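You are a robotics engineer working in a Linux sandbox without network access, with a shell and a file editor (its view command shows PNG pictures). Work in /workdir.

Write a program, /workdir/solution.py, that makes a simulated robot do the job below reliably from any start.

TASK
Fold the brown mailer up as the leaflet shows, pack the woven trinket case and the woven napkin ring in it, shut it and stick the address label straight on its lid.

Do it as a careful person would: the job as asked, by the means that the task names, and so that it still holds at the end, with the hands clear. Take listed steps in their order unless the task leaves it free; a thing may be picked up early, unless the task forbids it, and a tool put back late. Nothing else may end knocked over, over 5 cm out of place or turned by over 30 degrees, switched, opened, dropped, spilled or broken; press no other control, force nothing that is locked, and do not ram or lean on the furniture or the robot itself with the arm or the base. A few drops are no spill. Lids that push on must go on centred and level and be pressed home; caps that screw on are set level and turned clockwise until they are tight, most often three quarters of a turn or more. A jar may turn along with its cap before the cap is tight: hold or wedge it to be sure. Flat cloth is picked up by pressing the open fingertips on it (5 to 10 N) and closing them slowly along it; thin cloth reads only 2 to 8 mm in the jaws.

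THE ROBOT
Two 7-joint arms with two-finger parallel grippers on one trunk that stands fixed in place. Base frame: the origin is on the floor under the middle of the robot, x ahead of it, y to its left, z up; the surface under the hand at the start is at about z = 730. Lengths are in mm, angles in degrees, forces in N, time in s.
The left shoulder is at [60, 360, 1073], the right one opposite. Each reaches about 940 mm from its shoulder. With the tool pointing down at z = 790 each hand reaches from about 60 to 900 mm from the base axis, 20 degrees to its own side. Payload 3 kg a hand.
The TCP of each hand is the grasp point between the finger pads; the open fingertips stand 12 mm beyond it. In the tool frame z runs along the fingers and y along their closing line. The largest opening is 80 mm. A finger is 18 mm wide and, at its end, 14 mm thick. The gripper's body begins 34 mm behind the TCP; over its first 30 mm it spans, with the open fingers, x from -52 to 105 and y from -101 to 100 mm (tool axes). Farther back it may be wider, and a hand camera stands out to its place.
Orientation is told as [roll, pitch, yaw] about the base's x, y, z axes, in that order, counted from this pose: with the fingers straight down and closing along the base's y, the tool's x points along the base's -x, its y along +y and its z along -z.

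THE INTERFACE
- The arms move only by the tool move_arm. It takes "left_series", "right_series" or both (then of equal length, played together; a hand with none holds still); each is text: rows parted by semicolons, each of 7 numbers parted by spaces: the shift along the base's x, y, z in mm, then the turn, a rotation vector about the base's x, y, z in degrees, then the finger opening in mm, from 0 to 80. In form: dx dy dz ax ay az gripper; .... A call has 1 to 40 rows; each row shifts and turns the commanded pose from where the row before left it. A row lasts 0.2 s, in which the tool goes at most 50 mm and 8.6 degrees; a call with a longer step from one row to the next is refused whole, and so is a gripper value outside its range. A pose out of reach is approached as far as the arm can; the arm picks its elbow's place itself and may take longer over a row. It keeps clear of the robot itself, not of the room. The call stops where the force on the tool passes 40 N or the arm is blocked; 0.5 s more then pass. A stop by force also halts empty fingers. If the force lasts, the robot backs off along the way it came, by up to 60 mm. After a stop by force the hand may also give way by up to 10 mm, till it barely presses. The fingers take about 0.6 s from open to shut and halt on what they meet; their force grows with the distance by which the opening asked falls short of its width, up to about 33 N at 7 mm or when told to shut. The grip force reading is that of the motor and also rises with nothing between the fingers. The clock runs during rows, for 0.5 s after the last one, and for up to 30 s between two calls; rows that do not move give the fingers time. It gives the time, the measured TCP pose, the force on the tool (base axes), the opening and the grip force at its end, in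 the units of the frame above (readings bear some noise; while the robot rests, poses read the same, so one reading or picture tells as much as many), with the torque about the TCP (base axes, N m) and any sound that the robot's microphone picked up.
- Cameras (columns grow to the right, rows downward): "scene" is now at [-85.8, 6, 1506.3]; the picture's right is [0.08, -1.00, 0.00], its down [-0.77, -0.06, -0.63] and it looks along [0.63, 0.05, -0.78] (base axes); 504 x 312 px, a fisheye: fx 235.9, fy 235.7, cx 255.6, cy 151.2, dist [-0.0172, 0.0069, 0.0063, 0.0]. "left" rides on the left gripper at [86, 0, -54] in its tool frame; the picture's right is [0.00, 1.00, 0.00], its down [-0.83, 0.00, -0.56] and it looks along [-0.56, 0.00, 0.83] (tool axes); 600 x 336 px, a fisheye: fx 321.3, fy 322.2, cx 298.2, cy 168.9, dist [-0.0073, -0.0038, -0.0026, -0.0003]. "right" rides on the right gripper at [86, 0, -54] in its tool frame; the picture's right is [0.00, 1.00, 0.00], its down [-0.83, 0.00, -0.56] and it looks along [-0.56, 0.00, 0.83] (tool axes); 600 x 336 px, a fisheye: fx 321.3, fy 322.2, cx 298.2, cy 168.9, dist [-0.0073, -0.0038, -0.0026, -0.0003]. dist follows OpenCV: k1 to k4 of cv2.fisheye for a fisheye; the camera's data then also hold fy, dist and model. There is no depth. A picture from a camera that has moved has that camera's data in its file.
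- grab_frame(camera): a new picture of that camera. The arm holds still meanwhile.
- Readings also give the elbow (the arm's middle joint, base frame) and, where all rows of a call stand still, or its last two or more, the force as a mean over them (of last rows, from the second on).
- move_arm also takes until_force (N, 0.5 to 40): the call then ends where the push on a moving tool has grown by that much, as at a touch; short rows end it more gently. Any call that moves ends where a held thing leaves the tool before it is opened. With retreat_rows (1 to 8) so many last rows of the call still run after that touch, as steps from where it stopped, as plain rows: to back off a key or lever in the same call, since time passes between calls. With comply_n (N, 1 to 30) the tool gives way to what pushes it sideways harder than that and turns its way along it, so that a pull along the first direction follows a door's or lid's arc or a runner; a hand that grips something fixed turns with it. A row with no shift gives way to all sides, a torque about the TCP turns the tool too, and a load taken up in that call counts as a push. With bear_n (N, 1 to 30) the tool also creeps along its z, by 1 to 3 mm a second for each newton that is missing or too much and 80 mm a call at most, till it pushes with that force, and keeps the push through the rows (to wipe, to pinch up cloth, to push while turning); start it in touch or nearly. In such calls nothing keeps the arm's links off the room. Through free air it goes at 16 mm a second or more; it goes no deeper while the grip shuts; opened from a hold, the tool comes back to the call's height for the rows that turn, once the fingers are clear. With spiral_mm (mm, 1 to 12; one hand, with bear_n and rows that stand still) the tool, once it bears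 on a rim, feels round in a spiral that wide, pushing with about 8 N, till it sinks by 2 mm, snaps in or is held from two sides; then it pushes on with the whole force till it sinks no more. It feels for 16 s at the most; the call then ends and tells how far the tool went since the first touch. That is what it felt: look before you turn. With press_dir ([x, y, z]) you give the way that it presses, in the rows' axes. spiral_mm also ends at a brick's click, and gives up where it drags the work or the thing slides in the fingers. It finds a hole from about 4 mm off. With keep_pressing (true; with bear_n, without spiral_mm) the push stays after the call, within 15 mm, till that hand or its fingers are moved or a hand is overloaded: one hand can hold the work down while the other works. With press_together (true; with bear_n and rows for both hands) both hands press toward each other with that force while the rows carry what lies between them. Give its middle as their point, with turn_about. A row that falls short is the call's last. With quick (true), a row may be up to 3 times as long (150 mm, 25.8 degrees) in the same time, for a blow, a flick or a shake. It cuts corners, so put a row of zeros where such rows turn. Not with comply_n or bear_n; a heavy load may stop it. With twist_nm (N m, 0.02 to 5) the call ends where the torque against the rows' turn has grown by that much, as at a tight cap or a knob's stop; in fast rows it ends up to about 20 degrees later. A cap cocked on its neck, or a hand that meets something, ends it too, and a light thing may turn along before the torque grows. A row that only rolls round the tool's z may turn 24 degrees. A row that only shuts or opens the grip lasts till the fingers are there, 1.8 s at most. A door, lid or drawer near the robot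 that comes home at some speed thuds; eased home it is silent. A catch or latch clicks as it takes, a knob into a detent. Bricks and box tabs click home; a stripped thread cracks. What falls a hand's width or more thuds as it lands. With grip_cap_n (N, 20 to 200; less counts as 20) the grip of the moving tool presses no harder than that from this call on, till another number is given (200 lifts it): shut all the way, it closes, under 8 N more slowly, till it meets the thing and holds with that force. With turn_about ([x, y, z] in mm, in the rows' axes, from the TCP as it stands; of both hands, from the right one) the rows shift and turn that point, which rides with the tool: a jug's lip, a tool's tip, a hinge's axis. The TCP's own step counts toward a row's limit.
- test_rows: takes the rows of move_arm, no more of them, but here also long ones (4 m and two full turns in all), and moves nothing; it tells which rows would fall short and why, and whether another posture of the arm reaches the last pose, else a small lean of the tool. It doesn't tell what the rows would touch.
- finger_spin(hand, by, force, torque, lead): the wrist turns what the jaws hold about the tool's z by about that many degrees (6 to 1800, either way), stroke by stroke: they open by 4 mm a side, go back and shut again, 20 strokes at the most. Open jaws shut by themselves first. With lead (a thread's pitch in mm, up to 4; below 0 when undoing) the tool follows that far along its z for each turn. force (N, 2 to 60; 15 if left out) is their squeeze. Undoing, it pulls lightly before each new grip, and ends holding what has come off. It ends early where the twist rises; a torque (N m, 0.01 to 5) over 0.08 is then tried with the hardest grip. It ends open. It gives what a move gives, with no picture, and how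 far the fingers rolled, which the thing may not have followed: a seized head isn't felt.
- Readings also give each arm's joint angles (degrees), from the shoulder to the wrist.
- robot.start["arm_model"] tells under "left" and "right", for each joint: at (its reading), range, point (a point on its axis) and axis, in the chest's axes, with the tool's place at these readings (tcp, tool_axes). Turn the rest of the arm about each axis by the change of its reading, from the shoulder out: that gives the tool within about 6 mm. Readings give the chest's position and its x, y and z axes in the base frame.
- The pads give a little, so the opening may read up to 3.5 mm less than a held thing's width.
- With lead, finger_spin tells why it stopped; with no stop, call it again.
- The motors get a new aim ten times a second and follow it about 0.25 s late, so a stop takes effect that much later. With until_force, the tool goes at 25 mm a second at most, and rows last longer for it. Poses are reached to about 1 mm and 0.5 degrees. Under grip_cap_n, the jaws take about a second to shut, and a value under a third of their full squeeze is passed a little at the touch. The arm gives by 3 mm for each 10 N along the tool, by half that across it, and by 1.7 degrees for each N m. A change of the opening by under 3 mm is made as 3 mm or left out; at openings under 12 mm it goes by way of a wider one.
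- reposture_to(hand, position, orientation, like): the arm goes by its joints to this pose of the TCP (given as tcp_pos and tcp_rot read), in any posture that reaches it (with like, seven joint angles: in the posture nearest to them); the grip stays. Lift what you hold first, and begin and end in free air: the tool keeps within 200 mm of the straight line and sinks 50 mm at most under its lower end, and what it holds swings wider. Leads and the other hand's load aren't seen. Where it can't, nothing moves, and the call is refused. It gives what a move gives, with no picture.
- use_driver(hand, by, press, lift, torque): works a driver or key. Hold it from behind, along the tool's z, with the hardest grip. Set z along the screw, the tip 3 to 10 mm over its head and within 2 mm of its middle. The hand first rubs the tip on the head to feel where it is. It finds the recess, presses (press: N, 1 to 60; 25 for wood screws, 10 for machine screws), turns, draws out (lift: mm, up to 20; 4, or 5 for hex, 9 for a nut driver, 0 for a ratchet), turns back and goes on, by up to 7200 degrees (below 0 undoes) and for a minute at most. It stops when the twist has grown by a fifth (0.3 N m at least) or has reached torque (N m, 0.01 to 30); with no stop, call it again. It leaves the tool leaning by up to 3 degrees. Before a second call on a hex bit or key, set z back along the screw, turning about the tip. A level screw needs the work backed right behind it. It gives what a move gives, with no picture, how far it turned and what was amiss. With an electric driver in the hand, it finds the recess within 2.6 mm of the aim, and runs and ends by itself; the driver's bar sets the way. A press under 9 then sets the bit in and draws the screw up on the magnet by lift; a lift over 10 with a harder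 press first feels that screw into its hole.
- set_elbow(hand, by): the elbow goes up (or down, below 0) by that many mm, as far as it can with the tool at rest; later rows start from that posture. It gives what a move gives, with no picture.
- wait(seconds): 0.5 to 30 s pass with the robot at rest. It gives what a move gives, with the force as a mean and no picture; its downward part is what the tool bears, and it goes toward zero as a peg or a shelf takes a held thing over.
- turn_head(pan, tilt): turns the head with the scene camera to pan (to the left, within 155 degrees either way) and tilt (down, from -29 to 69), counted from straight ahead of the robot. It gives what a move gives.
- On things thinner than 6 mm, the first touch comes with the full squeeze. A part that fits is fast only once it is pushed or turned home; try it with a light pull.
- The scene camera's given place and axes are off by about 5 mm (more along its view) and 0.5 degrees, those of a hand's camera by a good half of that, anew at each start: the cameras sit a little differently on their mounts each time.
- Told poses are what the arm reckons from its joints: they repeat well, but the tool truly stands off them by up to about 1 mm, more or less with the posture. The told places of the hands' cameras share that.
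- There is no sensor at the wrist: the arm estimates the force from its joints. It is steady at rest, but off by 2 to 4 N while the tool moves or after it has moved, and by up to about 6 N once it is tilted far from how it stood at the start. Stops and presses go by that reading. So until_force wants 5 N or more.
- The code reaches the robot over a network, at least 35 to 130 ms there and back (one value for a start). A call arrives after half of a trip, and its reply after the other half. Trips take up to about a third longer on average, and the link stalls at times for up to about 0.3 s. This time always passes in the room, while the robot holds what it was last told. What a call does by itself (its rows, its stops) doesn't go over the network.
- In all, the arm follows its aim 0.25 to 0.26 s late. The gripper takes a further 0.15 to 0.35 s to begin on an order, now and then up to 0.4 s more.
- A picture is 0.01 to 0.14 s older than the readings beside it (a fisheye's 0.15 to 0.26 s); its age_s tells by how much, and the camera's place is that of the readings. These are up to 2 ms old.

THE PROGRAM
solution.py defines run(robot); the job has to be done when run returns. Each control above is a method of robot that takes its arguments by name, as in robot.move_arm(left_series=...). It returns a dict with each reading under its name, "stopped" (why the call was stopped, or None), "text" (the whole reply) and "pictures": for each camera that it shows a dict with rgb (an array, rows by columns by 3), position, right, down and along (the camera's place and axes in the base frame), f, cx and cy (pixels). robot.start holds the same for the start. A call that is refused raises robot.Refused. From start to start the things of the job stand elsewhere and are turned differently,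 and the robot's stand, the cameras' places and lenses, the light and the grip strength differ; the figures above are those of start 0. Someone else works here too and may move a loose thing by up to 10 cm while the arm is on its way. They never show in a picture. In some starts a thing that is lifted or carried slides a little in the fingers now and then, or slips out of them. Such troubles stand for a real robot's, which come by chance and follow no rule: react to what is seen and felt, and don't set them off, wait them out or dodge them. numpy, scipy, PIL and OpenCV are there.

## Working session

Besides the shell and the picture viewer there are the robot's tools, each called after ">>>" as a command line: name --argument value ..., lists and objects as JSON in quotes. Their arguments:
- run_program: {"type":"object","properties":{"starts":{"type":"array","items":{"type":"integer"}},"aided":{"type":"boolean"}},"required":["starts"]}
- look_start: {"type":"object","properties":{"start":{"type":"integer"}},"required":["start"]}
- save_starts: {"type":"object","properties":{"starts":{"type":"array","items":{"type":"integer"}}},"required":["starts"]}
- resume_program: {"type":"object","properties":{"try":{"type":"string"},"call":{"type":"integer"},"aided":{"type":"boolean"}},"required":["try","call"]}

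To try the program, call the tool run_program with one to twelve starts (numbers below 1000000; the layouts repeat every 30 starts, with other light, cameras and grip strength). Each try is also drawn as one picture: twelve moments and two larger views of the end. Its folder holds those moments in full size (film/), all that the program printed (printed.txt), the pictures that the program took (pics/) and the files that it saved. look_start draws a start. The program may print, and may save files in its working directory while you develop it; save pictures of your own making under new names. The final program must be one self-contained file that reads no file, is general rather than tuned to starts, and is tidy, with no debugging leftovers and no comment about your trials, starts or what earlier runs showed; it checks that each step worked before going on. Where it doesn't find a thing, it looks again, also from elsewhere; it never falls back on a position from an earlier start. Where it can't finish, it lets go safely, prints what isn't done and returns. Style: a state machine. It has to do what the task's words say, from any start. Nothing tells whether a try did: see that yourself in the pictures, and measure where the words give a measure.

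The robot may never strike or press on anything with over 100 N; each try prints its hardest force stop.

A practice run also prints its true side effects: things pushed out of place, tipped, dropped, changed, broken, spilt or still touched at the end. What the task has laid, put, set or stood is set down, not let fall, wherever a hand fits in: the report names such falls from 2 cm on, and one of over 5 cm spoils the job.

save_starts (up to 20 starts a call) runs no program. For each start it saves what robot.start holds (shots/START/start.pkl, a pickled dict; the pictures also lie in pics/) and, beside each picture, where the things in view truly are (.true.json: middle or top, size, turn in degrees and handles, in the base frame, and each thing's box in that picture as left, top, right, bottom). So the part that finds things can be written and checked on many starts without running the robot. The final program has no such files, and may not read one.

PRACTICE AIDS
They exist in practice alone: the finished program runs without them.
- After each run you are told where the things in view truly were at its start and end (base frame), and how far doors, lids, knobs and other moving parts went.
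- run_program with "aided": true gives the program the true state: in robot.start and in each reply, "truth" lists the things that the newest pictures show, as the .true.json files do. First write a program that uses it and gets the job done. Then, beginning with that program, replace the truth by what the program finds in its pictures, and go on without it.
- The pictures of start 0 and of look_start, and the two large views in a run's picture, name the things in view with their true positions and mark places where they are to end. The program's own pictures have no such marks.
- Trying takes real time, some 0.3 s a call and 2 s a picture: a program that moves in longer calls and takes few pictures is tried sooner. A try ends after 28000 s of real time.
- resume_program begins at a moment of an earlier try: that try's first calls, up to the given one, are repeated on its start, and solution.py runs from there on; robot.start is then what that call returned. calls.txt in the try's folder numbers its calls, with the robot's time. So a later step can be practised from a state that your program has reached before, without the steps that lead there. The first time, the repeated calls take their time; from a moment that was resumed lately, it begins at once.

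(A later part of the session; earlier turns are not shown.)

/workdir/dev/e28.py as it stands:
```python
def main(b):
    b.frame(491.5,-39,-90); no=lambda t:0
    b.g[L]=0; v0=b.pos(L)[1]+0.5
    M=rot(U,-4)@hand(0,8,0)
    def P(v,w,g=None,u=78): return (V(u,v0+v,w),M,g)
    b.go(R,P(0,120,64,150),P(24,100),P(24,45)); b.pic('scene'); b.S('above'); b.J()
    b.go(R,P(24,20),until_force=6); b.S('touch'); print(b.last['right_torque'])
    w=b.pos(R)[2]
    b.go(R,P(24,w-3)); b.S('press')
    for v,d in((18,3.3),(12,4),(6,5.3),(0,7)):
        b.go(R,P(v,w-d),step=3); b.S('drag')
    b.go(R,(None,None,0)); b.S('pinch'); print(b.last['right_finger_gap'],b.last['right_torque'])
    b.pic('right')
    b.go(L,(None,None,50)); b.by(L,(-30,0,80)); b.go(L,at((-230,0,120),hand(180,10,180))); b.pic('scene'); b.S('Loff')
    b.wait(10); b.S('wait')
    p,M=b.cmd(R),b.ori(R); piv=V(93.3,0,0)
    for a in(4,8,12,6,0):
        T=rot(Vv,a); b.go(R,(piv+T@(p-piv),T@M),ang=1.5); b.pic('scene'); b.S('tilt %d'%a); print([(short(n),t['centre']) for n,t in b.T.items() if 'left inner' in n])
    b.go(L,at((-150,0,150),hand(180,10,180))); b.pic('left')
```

View /workdir/runs/065_start4/film.png

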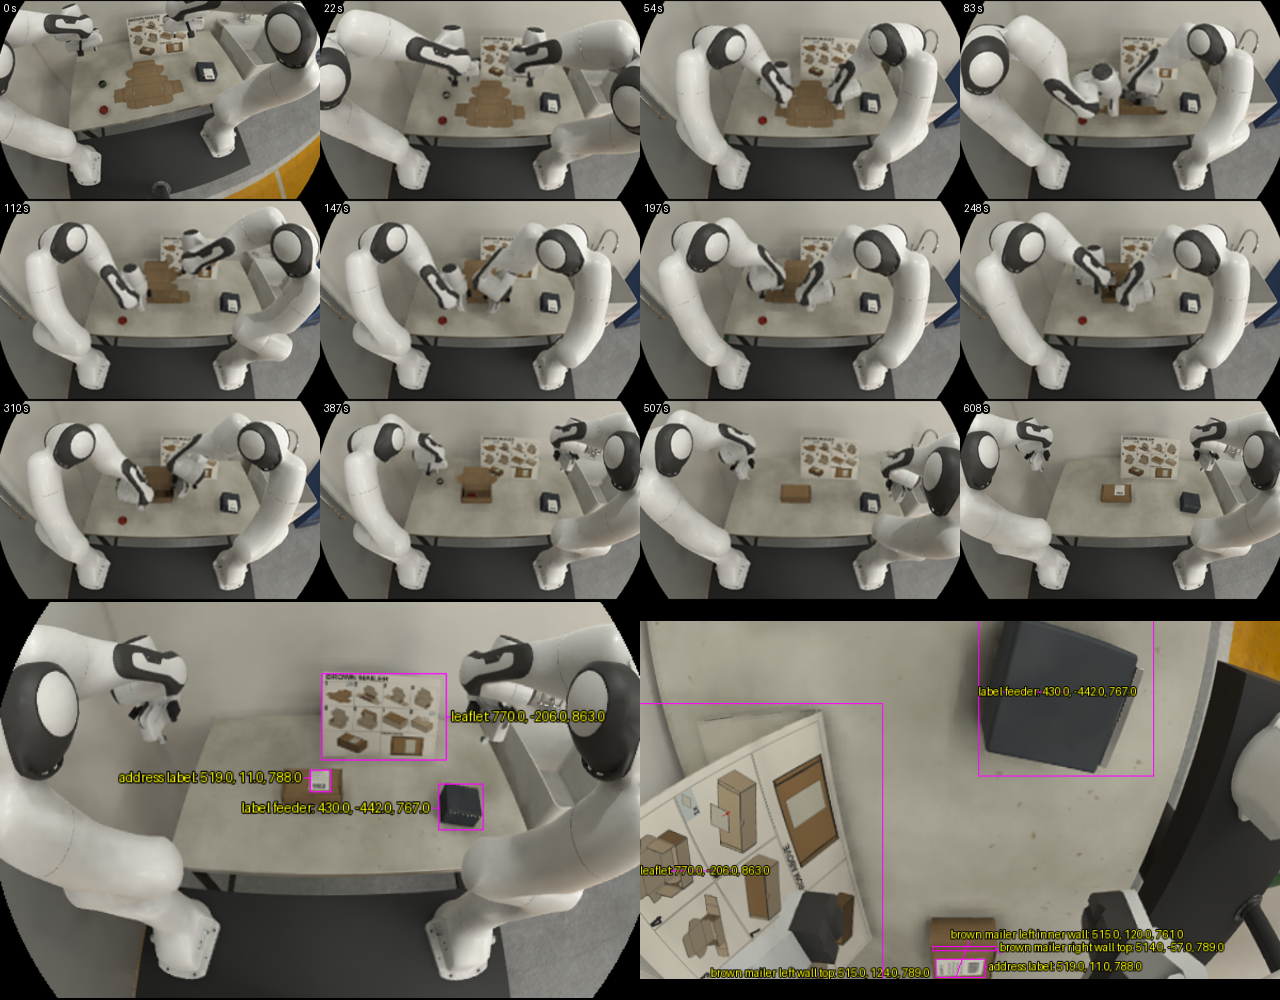

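View /workdir/runs/065_start13/film.png

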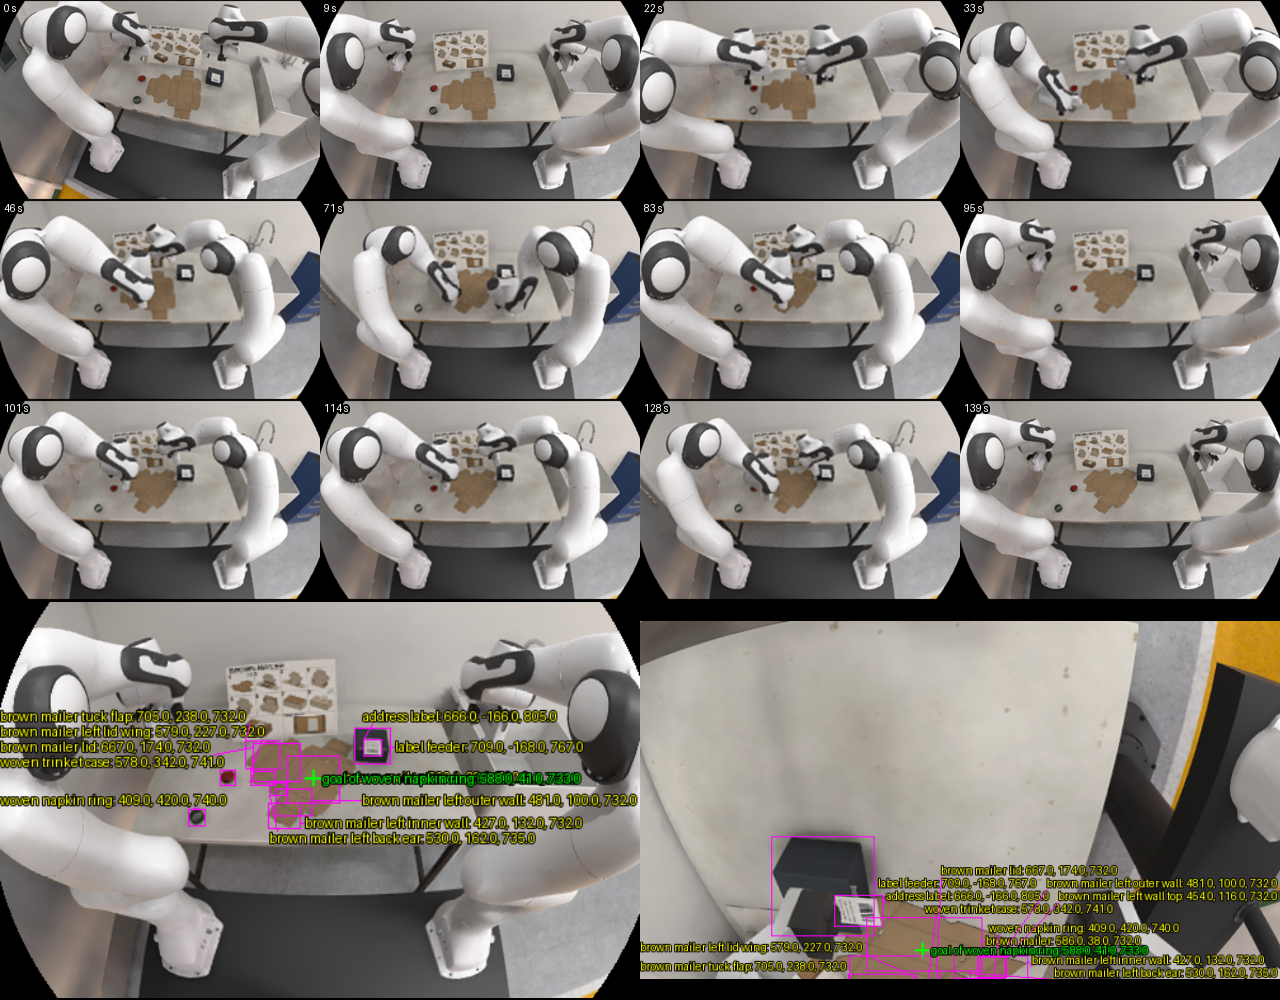

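```bash
cd /workdir; ls dev; ls runs | awk -F_ '{print $1}' | sort -u | tr '\n' ' '; grep -l -i "drag" dev/*.py | head -20; for r in runs/00[1-9]_*; do echo "## $r $(wc -l < $r/calls.txt)"; done
```

```text
L
X.pkl
cam.py
e1.py
e10.py
e11.py
e12.py
e13.py
e14.py
e15.py
e16.py
e17.py
e18.py
e19.py
e2.py
e20.py
e21.py
e22.py
e23.py
e24.py
e25.py
e26.py
e27.py
e28.py
e29.py
e3.py
e30.py
e31.py
e32.py
e33.py
e34.py
e35.py
e36.py
e37.py
e38.py
e39.py
e4.py
e40.py
e41.py
e42.py
e43.py
e44.py
e45.py
e46.py
e47.py
e48.py
e49.py
e5.py
e50.py
e51.py
e52.py
e53.py
e6.py
e7.py
e8.py
e9.py
fit2.py
fitarm.py
ikt.py
kin.py
lab.txt
lib0.py
lib1.py
mont.py
o1
o2
r1.py
sB.py
sC.py
sD.py
sE.py
sim.py
t1.py
t2.py
t3.py
t4.py
t5.py
t6.py
t7.py
t8.py
v1.py
v2.py
003 004 005 006 007 008 009 010 011 012 013 014 015 016 017 018 019 020 021 022 023 024 025 026 027 028 029 030 031 032 033 034 035 036 037 038 039 040 041 042 043 044 045 046 047 048 049 050 051 052 053 054 055 056 057 058 059 060 061 062 063 064 065 dev/e19.py
dev/e28.py
dev/sC.py
## runs/003_start0 22
## runs/004_start0 81
## runs/005_start0 18
## runs/006_start0 58
## runs/007_start0 45
## runs/008_start0 21
## runs/009_start0 26
```

```bash
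cd /workdir; for i in 1 2 3 4; do echo "#### e$i"; cat dev/e$i.py | cut -c1-200 | head -40; done; for r in 003 004 005; do echo "### $r"; head -40 runs/${r}_start0/printed.txt | cut -c1-200; done
```

```text
#### e1
def run(robot):
    import os
    print(os.getcwd(), os.listdir('.'), os.path.exists('/workdir/dev'))
    b=Bot(robot)
    print(json.dumps(robot.start.get('truth'))[:300])
    def look(h,cpos,r,p,y):
        R=rpy(r,p,y); b.go(h,np.array(cpos)-R@CAM,R); 
        print(list(b.last.keys()), list(b.last['pictures'].keys()) if b.last.get('pictures') else None)
        return b.pic(h)
    look('right',[560,-110,1060],0,-25,0)
    print(b.last['text'])
    look('right',[640,-110,1020],0,-30,0)
    look('right',[640,60,1020],0,-30,0)
    look('right',[620,60,930],0,-30,0)
    look('right',[620,-110,930],0,-30,0)
    look('right',[470,-30,1080],0,34,0)
    look('right',[420,-30,930],0,34,0)
    look('right',[420,-150,900],0,34,0)
    look('right',[580,-100,900],0,34,0)
    look('right',[500,-240,900],0,-15,0)
    look('left',[440,240,900],0,20,0)
#### e2
def run(robot):
    b=Bot(robot); T=Tr(); t0=time.time()
    h='right'
    b.go(h,[480,-380,900],rpy(),0,verbose=False)
    for r,p in [(0,0),(0,15),(0,30),(0,45),(0,-15),(0,-30),(10,0),(20,0),(-10,0),(-20,0),(0,0)]:
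        b.go(h,[480,-380,775],None,verbose=False)
        b.go(h,[480,-380,775],rpy(r,p,0),verbose=False)
        b.go(h,[480,-380,755],None,verbose=False)
        f0=b.force(h)
        b.go(h,[480,-380,730],None,step=1.5,until_force=6,verbose=False)
        z1=b.pos(h)[2];f1=b.force(h); st=b.last['stopped']
        out=[]
        for k in range(3):
            b.go(h,b.p[h]-V(0,0,1.5),verbose=False); out.append((round(b.p[h][2],1),b.pos(h)[2].item(),b.force(h)[2].item()))
        print(r,p,'f0',f0,'stop',z1,f1,str(st)[:20],[tuple(float(x) for x in o) for o in out],round(time.time()-t0))
    print(b.last['text'])
    b.go(h,[480,-380,900],rpy(),0,verbose=False)
    T.show(b.last,'nopic')
    b.pic('scene'); T.show(b.last,'scene');print(round(time.time()-t0,1))
    b.pic('right'); T.show(b.last,'right');print(round(time.time()-t0,1))
#### e3
def run(robot):
    b=Bot(robot); T=Tr(); T.upd(robot.start); F=Frame(410,-30,-84.2)
    L,R='left','right'
    def S(tag): T.show(b.last,tag+' Fr%s Fl%s'%(b.force(R),b.force(L)))
    def go(h,u,v,w,Rm=None,g=None,**k): return b.go(h,F.p(u,v,w),Rm,g,verbose=False,**k)
    b.play({L:b.path(L,[(F.p(-70,0,150),F.R(0,0,-90),50)]),R:b.path(R,[(F.p(235,0,150),F.R(0,0,90),40)])})
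    b.pic(R); b.pic(L)
    go(L,-70,0,25); go(L,-70,0,11.5,step=3); S('hold')
    go(R,230,0,25); go(R,230,0,12.7,step=3); S('down')
    go(R,219,0,12.7,step=1); S('push')
    Lh=212-93.3
    for th in [3,6,10,15,20,30]:
        t=math.radians(th)
        go(R,93.3+(Lh-2-th*0.1)*math.cos(t)+9,0,12.7+Lh*math.sin(t),step=2); S('th%d'%th)
    b.pic(L); b.pic(R); b.pic('scene')
    go(R,260,0,100); S('rel')
#### e4
def run(robot):
    b=Bot(robot); T=Tr(); T.upd(robot.start); F=Frame(410,-30,-84.2)
    L,R='left','right'
    def S(tag): T.show(b.last,tag+' Fr%s Fl%s z%.1f'%(b.force(R),b.force(L),b.pos(R)[2]))
    def go(h,u,v,w,Rm=None,g=None,**k): return b.go(h,F.p(u,v,w),Rm,g,verbose=False,**k)
    b.play({L:b.path(L,[(F.p(-30,0,150),F.R(0,0,-90),50)]),R:b.path(R,[(F.p(235,0,150),F.R(0,0,90),40)])})
    b.pic(R)
    go(L,-30,0,25); go(L,-30,0,10.5,step=3); S('hold')
    Lh=212-93.3
    def ang(n): return T.T['brown mailer right '+n]['now']
    for g,pre,w0,stp,kk in [(40,2,11.8,4,0.1),(0,2,11.8,4,0.1),(40,2,11.8,2,0.2),(0,3,11.8,2,0.2),(40,1.2,11.8,2,0.05),(40,4,11.8,4,0.2)]:
        e=212 if g else 214.7
        go(R,230,0,25,g=g); go(R,230,0,w0,step=3)
        go(R,e+9-pre,0,w0,step=1.5); S('push %s'%((g,pre,w0,stp,kk),))
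        path=[]
        for th in np.arange(stp,24.1,stp):
            t=math.radians(th); Lh=e-93.3
            path.append((F.p(93.3+(Lh-pre-th*kk)*math.cos(t)+9,0,w0+Lh*math.sin(t)),))
        b.play({R:b.path(R,path)},verbose=False); S('  lifted')
        if ang('outer wall')+ang('inner wall')>12:
            b.pic(L); b.pic(R)
        go(R,240,0,70); S('  rel')
        go(R,230,0,110); go(R,190,0,110); go(R,190,0,15,step=10); go(R,190,0,60); S('  flat')
### 003
/workdir/runs/003_start0 ['.link', 'solution.py', 'printed.txt', 'pics'] True
[{"name": "brown mailer", "centre": [410.0, -30.0, 731.0], "size": [186.0, 103.0, 3.0], "yaw": -84.0, "tilt": 0, "foot_top_z": [730.0, 733.0]}, {"name": "woven trinket case", "centre": [421.0, 275.0, 
  t1.4 r cmd [ 660.8 -110.  1047.4] pos [660.1, -109.8, 1048.1] rot [0.0, -24.7, -0.1] F [-1.3, -1.7, 1.5] gap 79.9 stop None
['stopped', 'text', 'clock', 'left_tcp_pos', 'left_tcp_rot', 'left_wrist_force', 'left_torque', 'left_finger_gap', 'left_grasp_force', 'left_joint angles', 'left_elbow', 'right_tcp_pos', 'right_tcp_ro
taken
  t2.4 r cmd [ 741.5 -110.  1016.2] pos [741.6, -110.0, 1016.2] rot [0.0, -29.8, -0.1] F [-0.9, -2.7, 1.5] gap 79.9 stop None
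['stopped', 'text', 'clock', 'left_tcp_pos', 'left_tcp_rot', 'left_wrist_force', 'left_torque', 'left_finger_gap', 'left_grasp_force', 'left_joint angles', 'left_elbow', 'right_tcp_pos', 'right_tcp_ro
  t3.8 r cmd [ 741.5   60.  1016.2] pos [741.0, 59.1, 1016.5] rot [-0.1, -29.9, -0.2] F [0.0, -0.5, 1.3] gap 79.9 stop None
['stopped', 'text', 'clock', 'left_tcp_pos', 'left_tcp_rot', 'left_wrist_force', 'left_torque', 'left_finger_gap', 'left_grasp_force', 'left_joint angles', 'left_elbow', 'right_tcp_pos', 'right_tcp_ro
  t5.0 r cmd [721.5  60.  926.2] pos [721.0, 60.9, 926.4] rot [0.2, -30.1, -0.2] F [-0.2, -0.5, 3.2] gap 79.9 stop None
['stopped', 'text', 'clock', 'left_tcp_pos', 'left_tcp_rot', 'left_wrist_force', 'left_torque', 'left_finger_gap', 'left_grasp_force', 'left_joint angles', 'left_elbow', 'right_tcp_pos', 'right_tcp_ro
  t6.5 r cmd [ 721.5 -110.   926.2] pos [720.5, -109.8, 926.0] rot [0.2, -30.1, 0.0] F [0.7, -1.3, 2.1] gap 79.9 stop None
['stopped', 'text', 'clock', 'left_tcp_pos', 'left_tcp_rot', 'left_wrist_force', 'left_torque', 'left_finger_gap', 'left_grasp_force', 'left_joint angles', 'left_elbow', 'right_tcp_pos', 'right_tcp_ro
  t8.9 r cmd [511.1 -30.  987.1] pos [510.8, -30.2, 988.4] rot [0.0, 33.8, 0.0] F [0.6, 0.5, 0.3] gap 79.9 stop None
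['stopped', 'text', 'clock', 'left_tcp_pos', 'left_tcp_rot', 'left_wrist_force', 'left_torque', 'left_finger_gap', 'left_grasp_force', 'left_joint angles', 'left_elbow', 'right_tcp_pos', 'right_tcp_ro
  t10.3 r cmd [461.1 -30.  837.1] pos [460.8, -30.2, 837.7] rot [-0.1, 34.1, -0.1] F [-1.6, 0.3, 0.9] gap 79.9 stop None
['stopped', 'text', 'clock', 'left_tcp_pos', 'left_tcp_rot', 'left_wrist_force', 'left_torque', 'left_finger_gap', 'left_grasp_force', 'left_joint angles', 'left_elbow', 'right_tcp_pos', 'right_tcp_ro
  t11.6 r cmd [ 461.1 -150.   807.1] pos [460.3, -150.0, 807.5] rot [0.2, 34.0, 0.0] F [0.6, 2.2, 0.2] gap 79.9 stop None
['stopped', 'text', 'clock', 'left_tcp_pos', 'left_tcp_rot', 'left_wrist_force', 'left_torque', 'left_finger_gap', 'left_grasp_force', 'left_joint angles', 'left_elbow', 'right_tcp_pos', 'right_tcp_ro
  t13.0 r cmd [ 621.1 -100.   807.1] pos [620.5, -99.7, 808.3] rot [-0.1, 34.1, -0.1] F [-2.3, 0.3, 0.2] gap 79.9 stop None
['stopped', 'text', 'clock', 'left_tcp_pos', 'left_tcp_rot', 'left_wrist_force', 'left_torque', 'left_finger_gap', 'left_grasp_force', 'left_joint angles', 'left_elbow', 'right_tcp_pos', 'right_tcp_ro
  t15.0 r cmd [ 597.  -240.   870.1] pos [596.5, -240.3, 870.8] rot [0.0, -15.3, -0.1] F [1.2, -0.1, -0.3] gap 79.9 stop None
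['stopped', 'text', 'clock', 'left_tcp_pos', 'left_tcp_rot', 'left_wrist_force', 'left_torque', 'left_finger_gap', 'left_grasp_force', 'left_joint angles', 'left_elbow', 'right_tcp_pos', 'right_tcp_ro
  t17.0 l cmd [502.3 240.  819.8] pos [502.1, 240.3, 819.4] rot [0.1, 20.0, 0.1] F [1.8, 0.8, -0.3] gap 79.9 stop None
['stopped', 'text', 'clock', 'left_tcp_pos', 'left_tcp_rot', 'left_wrist_force', 'left_torque', 'left_finger_gap', 'left_grasp_force', 'left_joint angles', 'left_elbow', 'right_tcp_pos', 'right_tcp_ro
### 004
0 0 f0 [ 0.3 -0.1  2.2] stop 742.5 [-1.   0.8  2.4] stopped in row 11 (r [(741.0, 742.4, 5.8), (739.5, 742.4, 11.0), (738.0, 742.4, 13.9)] 9
0 15 f0 [-2.1 -1.5  1.9] stop 744.5 [-0.7  0.5  2.2] stopped in row 9 (ri [(743.0, 744.5, 5.2), (741.5, 744.5, 10.4), (740.0, 744.5, 14.0)] 18
0 30 f0 [-1.   0.5  2.3] stop 745.4 [-1.7  1.4  2.1] stopped in row 9 (ri [(743.9, 745.4, 4.6), (742.4, 745.4, 11.0), (740.9, 745.4, 14.3)] 25
0 45 f0 [-1.8  1.5  1.6] stop 745.2 [-2.2  0.5  3.6] stopped in row 8 (ri [(743.7, 745.2, 6.8), (742.2, 745.1, 12.9), (740.7, 745.1, 16.8)] 33
0 -15 f0 [-0.7 -1.4  1.9] stop 744.4 [-1.9 -1.6  3.4] stopped in row 10 (r [(742.9, 744.4, 7.7), (741.4, 744.4, 10.6), (739.9, 744.4, 15.5)] 43
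0 -30 f0 [-0.4 -1.9  2. ] stop 762.8 [-0.4 -0.6  2.2] None [(728.5, 761.5, 2.4), (727.0, 759.8, 2.1), (725.5, 758.8, 2.1)] 51
10 0 f0 [-1.4 -0.9  1.1] stop 761.7 [-0.5 -0.6  2.4] None [(728.5, 760.8, 3.1), (727.0, 758.9, 3.8), (725.5, 758.0, 3.1)] 60
20 0 f0 [-0.9  1.   2.2] stop 761.9 [-1.5 -0.4  3.8] None [(728.5, 760.3, 2.5), (727.0, 758.8, 2.4), (725.5, 757.2, 2.9)] 70
-10 0 f0 [-0.4 -1.7  1.4] stop 761.0 [-0.9 -1.3  2.4] None [(728.5, 759.8, 2.6), (727.0, 758.3, 2.6), (725.5, 756.7, 1.8)] 79
-20 0 f0 [-0.2 -0.5  0.6] stop 761.1 [ 0.5 -0.5  1.8] None [(728.5, 759.7, 1.4), (727.0, 758.0, 0.8), (725.5, 757.0, 1.1)] 89
0 0 f0 [-1.7  0.1  1.1] stop 760.9 [-0.2  0.5  2.1] None [(728.5, 758.6, 1.6), (727.0, 757.9, 1.9), (725.5, 756.4, 2.3)] 99
clock: 92.6
left_tcp_pos: [624.7, 314.6, 1047.3]
left_tcp_rot: [0.1, 0.0, -0.1]
left_wrist_force: [1.7, -1.0, 0.3]
left_torque: [0.03, 0.05, -0.09]
left_finger_gap: 79.9
left_grasp_force: 0.1
left_joint angles: [5.5, 4.5, -0.9, 116.6, 0.0, 59.0, 4.5]
left_elbow: [166.9, 351.0, 1382.0]
right_tcp_pos: [482.3, -380.1, 756.4]
right_tcp_rot: [0.1, 5.3, -0.3]
right_wrist_force: [-0.5, -0.2, 2.3]
right_torque: [0.16, -0.1, 0.25]
right_finger_gap: 0.0
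right_grasp_force: 25.7
right_joint angles: [-29.1, 25.4, 20.6, 144.5, -29.9, 19.4, 19.3]
right_elbow: [253.2, -433.8, 1325.2]
right joints allow a turn about the tool's z of: [170.0, -250.0]
chest position: [0.1, 0.0, 1073.0]
chest axes: [[1.0, 0.0, 0.0], [0.0, 1.0, 0.0], [0.0, 0.0, 1.0]]
head pan, tilt: [4.4, 50.9]
nopic | box [410.0, -30.0, 731.0] -84.0 0  back=-0 LbackEar=0 Lwing=0 RbackEar=0 RfrontEar=-0 Rinner=-0 Rwing=0 Router=-0 Rtop=-0
scene | box [410.0, -30.0, 731.0] -84.0 0  back=-0 LbackEar=0 Lwing=0 RbackEar=0 RfrontEar=-0 Rinner=-0 Rwing=0 Router=-0 Rtop=-0
101.9
right | box [410.0, -30.0, 731.0] -84.0 0  back=-0 LbackEar=0 Lwing=0 RbackEar=0 RfrontEar=-0 Rinner=-0 Rwing=0 Router=-0 Rtop=-0
103.2
### 005
  t3.0 l cmd [402.9  39.6 880. ] pos [402.1, 38.8, 879.7] rot [0.1, -0.1, -84.2] F [1.4, 0.5, 1.8] gap 50.0 stop None
  t3.0 r cmd [ 433.7 -263.8  880. ] pos [433.2, -263.8, 880.4] rot [0.0, -0.3, 95.7] F [1.1, -0.6, 3.4] gap 40.0 stop None
hold Fr[0.  0.  1.8] Fl[-1.6  1.6 11.8] | box [410.0, -30.0, 731.0] -84.0 0  back=0 front=0 LbackEar=0 LfrontEar=0 Linner=-0 Lwing=0 Louter=0 Ltop=-0 lid=-0 Rinner=-0 Rtop=-0
down Fr[-1.  -0.3  2.9] Fl[-1.3  1.3 12. ] | box [410.0, -31.0, 731.0] -84.0 0  back=0 front=0 LbackEar=0 LfrontEar=0 Linner=-0 Louter=0 Ltop=-0 RfrontEar=-0 Rinner=-0 Router=-0 Rtop=-0
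push Fr[-0.2 -7.9  0.5] Fl[-1.2  1.2 11.5] | box [410.0, -31.0, 731.0] -84.0 0  back=0 front=0 LbackEar=0 LfrontEar=0 Linner=-0 Louter=0 Ltop=-0 RfrontEar=-0 Rinner=-0 Router=0 Rtop=-0
th3 Fr[ 0.4 -6.4 -0.3] Fl[-0.7  2.6 12. ] | box [410.0, -30.0, 731.0] -84.0 0  back=0 front=0 LbackEar=0 LfrontEar=0 Linner=-0 Louter=0 Ltop=-0 RfrontEar=-0 Rinner=1 Router=2 Rtop=1
th6 Fr[-0.1 -1.3  0.3] Fl[-0.7  2.7 12.8] | box [410.0, -30.0, 731.0] -84.0 0  back=0 front=0 LbackEar=0 LfrontEar=0 Linner=-0 Louter=0 Ltop=-0 RfrontEar=0 Rinner=1 Router=0 Rtop=1
th10 Fr[0.3 0.  0.4] Fl[-0.2  2.  11.5] | box [410.0, -30.0, 731.0] -84.0 0  back=0 front=0 LbackEar=0 LfrontEar=0 Linner=-0 Louter=0 Ltop=-0 RfrontEar=-0 Rinner=1 Router=0 Rtop=1
th15 Fr[-0.2 -1.2 -0.7] Fl[-0.8  2.3 12.8] | box [410.0, -30.0, 731.0] -84.0 0  back=0 front=0 LbackEar=0 LfrontEar=0 Linner=-0 Louter=0 Ltop=-0 RfrontEar=-0 Rinner=1 Router=0 Rtop=1
th20 Fr[-0.5 -1.5  0.3] Fl[ 0.   1.8 11.3] | box [410.0, -30.0, 731.0] -84.0 0  back=0 front=0 LbackEar=0 LfrontEar=0 Linner=-0 Louter=0 Ltop=-0 RfrontEar=-0 Rinner=1 Router=0 Rtop=1
th30 Fr[-0.9 -0.3  0.2] Fl[-0.4  2.1 12.5] | box [410.0, -30.0, 731.0] -84.0 0  back=0 front=0 LbackEar=0 LfrontEar=0 Linner=-0 Louter=0 Ltop=-0 RfrontEar=-0 Rinner=1 Router=0 Rtop=1
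rel Fr[-0.6  2.3  1. ] Fl[ 0.4  3.2 12.2] | box [410.0, -30.0, 731.0] -84.0 0  back=0 front=0 LbackEar=0 LfrontEar=0 Linner=-0 Lwing=0 Louter=0 Ltop=-0 lid=-0 Rinner=1 Router=0 Rtop=1
```

```bash
cd /workdir; grep -n -i "drag" dev/e19.py dev/e28.py dev/sC.py | cut -c1-220; echo; cat dev/e19.py | cut -c1-200 | head -30; grep -l "drag" runs/*/printed.txt | head
```

```text
dev/e19.py:3:    if x>600: return drag(b)
dev/e19.py:44:def drag(b):
dev/e19.py:48:    b.go(L,(b.cmd(L)+V(0,60,0),),step=8,bear_n=8); b.S('drag60')
dev/e19.py:51:    b.go(L,(b.cmd(L)+V(0,160,0),),step=20,bear_n=8); b.S('drag160'); 
dev/e28.py:11:        b.go(R,P(v,w-d),step=3); b.S('drag')
dev/sC.py:36:    b.go(h,P(16,29),P(8,28.5),P(0,27.5),step=3); b.S('drag')
dev/sC.py:38:    b.go(h,P(7,26.7),P(0,24.5),step=3); b.S('drag')

def run(robot):
    b=Bot(robot); b.frame(); x=b.o[0]
    if x>600: return drag(b)
    if x<500: return wing(b)
    H=hand(-90); P=hand(-90); f=(9,0,12.3)
    def pt(d,z): return at((10,d,z),P,f)
    b.mv([at((-20,-15,100),H,g=60),at((-20,-15,7),H)],[at((30,270,120),P,g=30),pt(264,40)]); b.J(); b.pic(R); b.pic(L)
    b.go(R,pt(264,3.5)); b.go(R,pt(264,-4),step=0.5,until_force=5); z0=b.pos(R)[2]-12.3; print('z0',z0); b.S('touched')
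    b.go(R,pt(264,z0+3))
    b.bear(L,15); b.S('bear'); print(b.last['text'][:900])
    def tip(): return sum(l*sin(a) for l,a in zip([57,99.7,49.8],np.cumsum([b.ang(n) for n in('back','lid','tuck')])))
    def S(t): print('%s r%s F%s L%s tip %.1f'%(t,b.pos(R)+V(-10,-9,-12.3-z0),b.force(R),b.force(L),tip()),[b.ang(n) for n in('back','lid','tuck')],b.T['brown mailer']['centre'])
    b.go(R,pt(263,z0+0.3),step=0.6); S('low')
    b.go(R,pt(252,z0+0.3),step=0.7,until_force=5); S('touch'); e=b.pos(R)[1]-9
    b.wait(1); S('wait')
    if b.force(L)[2]<8: b.bear(L,15); S('rebear')
    def arc(h,pre): return pt(51.5+math.sqrt(206.5**2-h*h)+e-258-pre,z0+0.3+h)
    b.go(R,arc(0,2),step=1); S('pre')
    for h in(4,8,14,22,35,50):
        b.go(R,arc(h,2),step=2+h/8); S('up%d'%h)
    for th in(20,30,45,60):
        b.go(R,at((10,51.5+198*cos(th+6),198*sin(th+6)-14),P,f),step=10); S('th%d'%th)
    b.by(R,(0,70,-30)); b.S('rel'); b.pic('scene')
def wing(b):
    H=hand(0); P=hand(180); face=(-9,0,12.3)
    def pt(u,z): return at((-u,170,z),P,face)
    b.mv([at((-150,170,120),P,g=0),pt(134,40)],[at((60,155,130),H,g=50),at((60,155,7),H)]); b.J(); b.pic(L); b.pic(R)
    b.go(L,pt(134,3.5)); b.go(L,pt(134,-4),step=0.5,until_force=5); z0=b.pos(L)[2]-12.3; b.go(L,pt(134,z0+3))
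    b.bear(R,20); b.S('bear')
    for k in range(3):
runs/022_start1/printed.txt
```

```bash
cd /workdir; sed -n 44,60p dev/e19.py | cut -c1-220; grep -n -B3 -A6 "drag" runs/022_start1/printed.txt | cut -c1-260 | head -40
```

```text
def drag(b):
    H=hand(90); print(b.M.T@V(1,0,0))
    b.mv([at((40,0,120),H,g=80),at((0,0,7),H)],[at((-250,200,200),H,g=0)]); b.J(); b.pic(L)
    b.bear(L,8); b.S('bear')
    b.go(L,(b.cmd(L)+V(0,60,0),),step=8,bear_n=8); b.S('drag60')
    b.go(L,(b.cmd(L)+V(0,0,0),rot(W,20)@H),ang=4,bear_n=8); b.S('rot20')
    b.go(L,(b.cmd(L)+V(0,0,0),H),ang=8,bear_n=8); b.S('rot0')
    b.go(L,(b.cmd(L)+V(0,160,0),),step=20,bear_n=8); b.S('drag160'); 
    b.by(L,(0,0,20)); b.pic('scene'); b.frame(); b.S('free')
    b.go(L,at((30,40,20),hand(90,25,-90),low(hand(90,25,-90))),at((30,40,6),hand(90,25,-90),low(hand(90,25,-90)))); b.bear(L,20,press_dir=[0,0,-1]); b.S('bear')
    b.go(R,at((-55,235,80),H),at((-55,235,8),H)); b.J(); b.pic(R)
    for z in(-5,-15,-30,-50):
        b.go(R,at((-55,235+z*0.2,z),H),step=3); b.S('down%d'%z,th=.5)
    b.pic('scene'); b.by(R,(0,0,90)); b.S('rel',th=.5)
6-  File "solution.py", line 97, in run
7:    if x>600: return drag(b)
8-                     ~~~~^^^
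9:  File "solution.py", line 146, in drag
10-    b.by(L,(0,0,20)); b.pic('scene'); b.frame(); b.S('free')
11-                                                 ~~~^^^^^^^^
12-  File "solution.py", line 93, in S
13-    print('%d t%.0f'%(s.n,s.last['clock']),tag,*['%s%s F%s'%(h[0],s.pos(h),np.round(s.force(h)).astype(int)) for h in hs],'|',*([*[int(x) for x in m['centre']],int(m['yaw']),m['tilt'],'' if 'brown mailer' in s.fresh else '(old)'] if m else []),' '.join('%s=
14-                          ~~~~~~^^^^^^^^^
15-KeyError: 'clock'
```

```bash
cd /workdir; for r in runs/02[0-9]_*; do if grep -q "drag60" $r/*.txt 2>/dev/null; then echo $r; grep -h -A8 -B2 "drag60" $r/*.txt | cut -c1-220 | head -24; fi; done; ls runs/022_start1
```

```text
runs/022_start1
   J [ 24  45   7 103 -10  32  35] [ 19 -19   5 160   3  38  24] elb [ 313  235 1237] [  34 -361 1399]
3 t5 bear l[-0.8  0.3 15.2] F[1 4 7] r[-250.   200.5  212.5] F[ 1 -1  2] | 610 26 731 87 0  
4 t7 drag60 l[-0.5 57.4 15.3] F[ 2 -4 12] r[-250.   200.4  212.4] F[1 0 0] | 579 26 731 87 0  
5 t9 rot20 l[-0.5 59.6 15.2] F[0 0 7] r[-250.   200.4  212.4] F[0 0 1] | 577 27 731 89 0  
6 t10 rot0 l[ 0.4 59.3 15.3] F[0 1 9] r[-249.9  200.5  212.5] F[1 0 1] | 576 25 731 87 0  
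   !! ['stopped in row 3 (left hand): the force on the tool passed its limit at 40 N (the readings are from after the stop); the commanded pose is now the measured one'] [ 27.   38.6   6.8 117.7 -10.3  24.3  38.7]
7 t11 drag160 l[ 0.5 73.8 15.4] F[0 1 1] r[-250.   200.4  212.4] F[1 0 2] | 570 25 731 87 0  
calls.txt
film
film.png
log.txt
pics
printed.txt
solution.py
```

```bash
cd /workdir/fin; cat t_plan.py; timeout 500 python3 t_plan.py 2>&1 | cut -c1-220
```

```text
src=open('/workdir/fin/t_lay.py').read().split("if __name__=='__main__':")[0]
exec(src)
t0=time.time()
for k in(3,4,5): exec(open(f'/workdir/fin/p{k}.py').read())
print('import %.1f'%(time.time()-t0),len(FOLDING_ROOM),len(OUTLINE))
ims=[]
for n in range(30):
    t0=time.time(); T=truth(n); e,le,lf=S[n]; t=Table(e,le); t.leaflet=lf; t.label=FR(T['address label'])
    t.things={CASE:vec(*T['woven trinket case']['centre'][:2]),RING:vec(*T['woven napkin ring']['centre'][:2])}
    m=FR(T['brown mailer']); w=t.work_place(); b=t.brink_place(m,w)
    busy=np.vstack([passed([m]+t.way(m,b.moved(0,40))),passed(t.way(m,b)),passed([b]+glide(b,w),FLAPS),w.to_base(KEPT_BARE)])
    parks=[];hr=[]
    for th in t.in_the_way(busy):
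        hr.append(round(t.hand_room(th,t.things[th],-90)))
        t.things[th]=t.parking_place(th,busy); parks.append(t.things[th])
    out=[]; cur=m; t1=time.time()
    for k in range(4):
        if cur.near(b,6,3): break
        fr,c=t.stroke(cur,b); 
        cam={s:t.nook_stance(s,c[s],[cur]+fr) for s in c}; hp={s:ROOM.to_base(hand_points([nook_pose(f,c[s],cam[s],12,1) for f in [cur]+fr])) for s in c}
        out.append('%s%d c%d h%d/%d %s/%s'%('B' if c[1][1]==c[-1][1] else 'D',len(fr),t.clearance(passed(fr)),t.clearance(hp[-1]),t.clearance(hp[1]),cam[-1],cam[1])); cur=fr[-1]
    print('%2d work %d %d c%d brink %d %d'%(n,w.x,w.y,t.clearance(w.to_base(FOLDING_ROOM)),b.x,b.y),out,parks,hr,len(t.in_the_way(busy)),'%.1f %.1f'%(t1-t0,time.time()-t1))
    ims.append(draw(T,e,le,lf,str(n),w,parks))
sheet(ims)
import 0.0 23608 265
 0 work 462 0 c31 brink 421 -30 ['D5 c20 h134/71 [180.   0.]/[0. 0.]', 'B4 c20 h134/34 [180.   0.]/[-60.   0.]'] [array([537., 360.]), array([597., 280.])] [79, 67] 0 1.1 0.4
 1 work 447 60 c21 brink 421 30 ['D22 c13 h24/27 [225.   0.]/[-30.  15.]', 'D21 c34 h97/23 [180.   0.]/[-30.   0.]', 'B4 c63 h144/54 [180.   0.]/[0. 0.]'] [array([517., 420.])] [123] 0 1.3 1.0
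 2 work 495 210 c31 brink 320 15 ['D10 c23 h66/24 [180.   0.]/[60. 24.]', 'B4 c33 h120/26 [180.   0.]/[-120.    0.]'] [array([640., 480.]), array([400., 480.])] [47, 120] 0 1.1 0.3
 3 work 510 135 c21 brink 320 -30 ['B5 c33 h111/19 [180.   0.]/[-15.   0.]'] [array([360., 400.]), array([640., 400.])] [120, 77] 0 1.0 0.1
 4 work 495 30 c30 brink 327 -60 ['B7 c32 h107/47 [180.   0.]/[0. 0.]'] [array([420., 320.])] [150] 0 0.8 0.1
 5 work 497 150 c32 brink 411 30 ['B7 c38 h78/37 [180.   0.]/[15.  0.]'] [array([627., 420.]), array([407., 420.])] [61, 79] 0 1.0 0.1
 6 work 501 105 c24 brink 415 45 ['B9 c-1 h56/30 [180.   0.]/[-30.   0.]'] [array([631., 380.]), array([411., 380.])] [121, 160] 0 0.8 0.2
 7 work 499 105 c27 brink 473 -15 ['D4 c26 h116/89 [180.   0.]/[0. 0.]', 'B4 c34 h116/24 [180.   0.]/[-90.   0.]'] [array([709., 380.])] [14] 0 0.6 0.2
 8 work 495 135 c25 brink 369 30 ['D8 c30 h54/32 [180.   0.]/[-30.   0.]', 'B4 c60 h141/40 [180.   0.]/[0. 0.]'] [array([640., 420.]), array([400., 400.])] [89, 118] 0 1.0 0.3
 9 work 493 165 c24 brink 407 45 ['B7 c29 h167/29 [180.   0.]/[-30.   0.]'] [array([623., 440.]), array([403., 440.])] [72, 107] 0 0.9 0.1
10 work 495 150 c32 brink 320 -45 ['B7 c32 h103/16 [180.   0.]/[15. 24.]'] [array([640., 420.]), array([400., 420.])] [104, 146] 0 1.0 0.1
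11 work 503 165 c29 brink 417 -15 ['B7 c-1 h98/19 [180.   0.]/[-15.  24.]'] [array([633., 440.]), array([713., 440.])] [15, 77] 0 0.8 0.1
12 work 506 150 c25 brink 405 60 ['D13 c30 h35/52 [180.   0.]/[0. 0.]', 'D13 c39 h90/44 [180.   0.]/[0. 0.]', 'B4 c85 h167/48 [180.   0.]/[0. 0.]'] [array([661., 420.]), array([401., 420.])] [65, 128] 0 1.2 0.7
13 work 447 15 c20 brink 421 30 ['D35 c5 h55/6 [180.   0.]/[30. 24.]', 'B4 c5 h144/31 [180.   0.]/[-75.   0.]'] [array([577., 380.]), array([397., 440.])] [151, 114] 0 1.2 0.6
14 work 495 165 c31 brink 377 -15 ['D5 c20 h62/9 [180.   0.]/[15. 24.]', 'B4 c40 h160/27 [180.   0.]/[ 0. 24.]'] [array([680., 440.]), array([620., 480.])] [69, 159] 0 0.9 0.3
15 work 495 165 c23 brink 363 15 ['D25 c22 h52/18 [180.   0.]/[75. 24.]', 'D18 c20 h27/21 [180.   0.]/[45. 24.]', 'B4 c67 h154/27 [180.   0.]/[15.  0.]'] [array([560., 520.]), array([380., 440.])] [98, 104] 0 1.9 0.9
16 work 443 -15 c18 brink 417 -15 ['B3 c36 h178/22 [180.   0.]/[0. 0.]'] [] [] 0 0.6 0.1
17 work 510 210 c22 brink 359 45 ['B7 c4 h46/23 [180.   0.]/[-120.    0.]'] [array([640., 480.]), array([420., 480.])] [85, 135] 0 1.1 0.1
18 work 480 195 c20 brink 377 45 ['D17 c16 h27/9 [180.   0.]/[ 0. 24.]', 'D14 c16 h34/22 [180.   0.]/[15. 24.]', 'B4 c53 h154/27 [180.   0.]/[ 0. 24.]'] [array([620., 480.])] [180] 0 1.1 0.7
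19 work 495 105 c23 brink 373 -45 ['D7 c30 h58/30 [180.   0.]/[-90.   0.]', 'B4 c58 h164/30 [180.   0.]/[-90.   0.]'] [array([640., 380.]), array([720., 380.])] [32, 71] 0 0.9 0.3
20 work 446 60 c26 brink 405 0 ['D7 c40 h90/29 [180.   0.]/[-15.   0.]', 'B4 c60 h141/24 [180.   0.]/[0. 0.]'] [array([581., 340.])] [160] 0 0.8 0.3
21 work 495 105 c32 brink 409 -60 ['D22 c21 h35/22 [240.   0.]/[ 0. 24.]', 'D18 c20 h61/25 [180.   0.]/[ 0. 24.]', 'B4 c31 h112/27 [180.   0.]/[ 0. 24.]'] [array([405., 380.]), array([625., 380.])] [136, 167] 0 1.2 0.9
22 work 435 225 c23 brink 363 60 ['B6 c37 h163/21 [180.   0.]/[45. 24.]'] [array([580., 500.]), array([720., 300.])] [38, 98] 0 1.0 0.1
23 work 495 210 c20 brink 371 60 ['B8 c26 h171/27 [180.   0.]/[ 0. 24.]'] [array([640., 480.]), array([720., 480.])] [77, 38] 0 1.0 0.2
24 work 577 45 c30 brink 551 -60 ['B5 c35 h159/27 [180.   0.]/[ 0. 24.]'] [array([707., 320.]), array([707., 380.])] [32, 34] 0 0.3 0.1
25 work 435 120 c21 brink 320 60 ['B5 c29 h85/61 [180.   0.]/[0. 0.]'] [array([580., 400.])] [96] 0 0.8 0.1
26 work 433 0 c40 brink 407 -60 ['B9 c12 h129/28 [180.   0.]/[30.  0.]'] [array([563., 280.])] [130] 0 0.8 0.2
27 work 494 135 c20 brink 423 60 ['D13 c28 h24/72 [240.   0.]/[0. 0.]', 'D13 c34 h108/26 [180.   0.]/[0. 0.]', 'B4 c50 h132/26 [180.   0.]/[0. 0.]'] [array([639., 420.]), array([399., 400.])] [103, 116] 0 1.1 0.7
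28 work 495 120 c29 brink 320 0 ['D22 c27 h23/27 [225.   0.]/[-15.   0.]', 'B4 c33 h120/31 [180.   0.]/[0. 0.]'] [array([640., 400.]), array([400., 400.])] [111, 137] 0 1.0 0.5
29 work 495 210 c29 brink 320 30 ['B8 c33 h97/24 [180.   0.]/[60. 24.]'] [array([640., 480.]), array([400., 480.])] [83, 143] 0 0.9 0.1
```

```bash
cd /workdir/fin; cat t_lay.py; ls -t ../pics | head -3
```

```text
exec(open('/workdir/fin/t_scene.py').read().split("if __name__")[0])
_truth=truth
def truth(n):
    T=_truth(n)
    if 'label feeder' not in T:
        l=FR(T['address label']).moved(0,43); T['label feeder']={'centre':[l.x,l.y,767],'yaw':l.yaw}
    if 'address label' not in T:
        l=FR(T['label feeder']).moved(0,-43); T['address label']={'centre':[l.x,l.y,805],'yaw':l.yaw}
    return T
S=pickle.load(open('/workdir/fin/scene.pkl','rb'))
K=0.22
def px(p): p=np.asarray(p,float); return np.round(np.stack([(620-p[...,1])*K,(950-p[...,0])*K],-1)).astype(np.int32)
def draw(T,e,le,lf,txt,work=None,extra=()):
    im=np.full((int(780*K),int(1240*K),3),255,np.uint8)
    for x in range(200,950,100): cv2.line(im,px((x,620)),px((x,-620)),(225,225,225))
    cv2.line(im,px((950,0)),px((150,0)),(225,225,225))
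    m=FR(T['brown mailer'])
    for f in BLANK.faces[::2]: cv2.fillPoly(im,[px(m.to_base(f))],(120,170,210))
    if work:
        for f in BLANK.faces[::2]: cv2.polylines(im,[px(work.to_base(f))],True,(0,90,150))
    for k,c in(('woven trinket case',(0,0,220)),('woven napkin ring',(0,150,0))): cv2.circle(im,px(T[k]['centre'][:2]),int(27*K),c,-1)
    for p in extra: cv2.circle(im,px(p),int(27*K),(255,0,255),1)
    cv2.fillPoly(im,[px(FR(T['label feeder']).to_base([(*c,0) for c in rectangle(-60,60,-59,59)]))],(40,40,40))
    cv2.fillPoly(im,[px(FR(T['address label']).to_base([(*c,0) for c in rectangle(-30,30,-40,40)]))],(200,200,0))
    cv2.polylines(im,[px([(950,le),(e,le),(e,le-1200),(950,le-1200)])],False,(255,0,0))
    if lf: cv2.line(im,px((lf[0],lf[1]-210)),px((lf[0],lf[1]+210)),(200,0,200),2)
    cv2.putText(im,txt,(3,12),0,0.45,(0,0,0)); cv2.rectangle(im,(0,0),im.shape[1::-1],(0,0,0))
    return im
def sheet(ims,f='/workdir/pics/lay.png'): cv2.imwrite(f,np.vstack([np.hstack(ims[r:r+6]) for r in range(0,len(ims),6)]))
if __name__=='__main__':
  ims=[]
  for n in range(30):
    T=truth(n); e,le,lf=S[n]; ims.append(draw(T,e,le,lf,str(n)))
    print(n,int(e),int(le),lf and np.round(lf),*[np.array(T[k]['centre'][:2]) for k in('brown mailer','woven trinket case','woven napkin ring','label feeder')],T['brown mailer']['yaw'],T['label feeder']['yaw'],[k for k in T if not k.startswith(('brown','woven','label f','address'))])
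  sheet(ims)
lay.png
a.png
b.png
```

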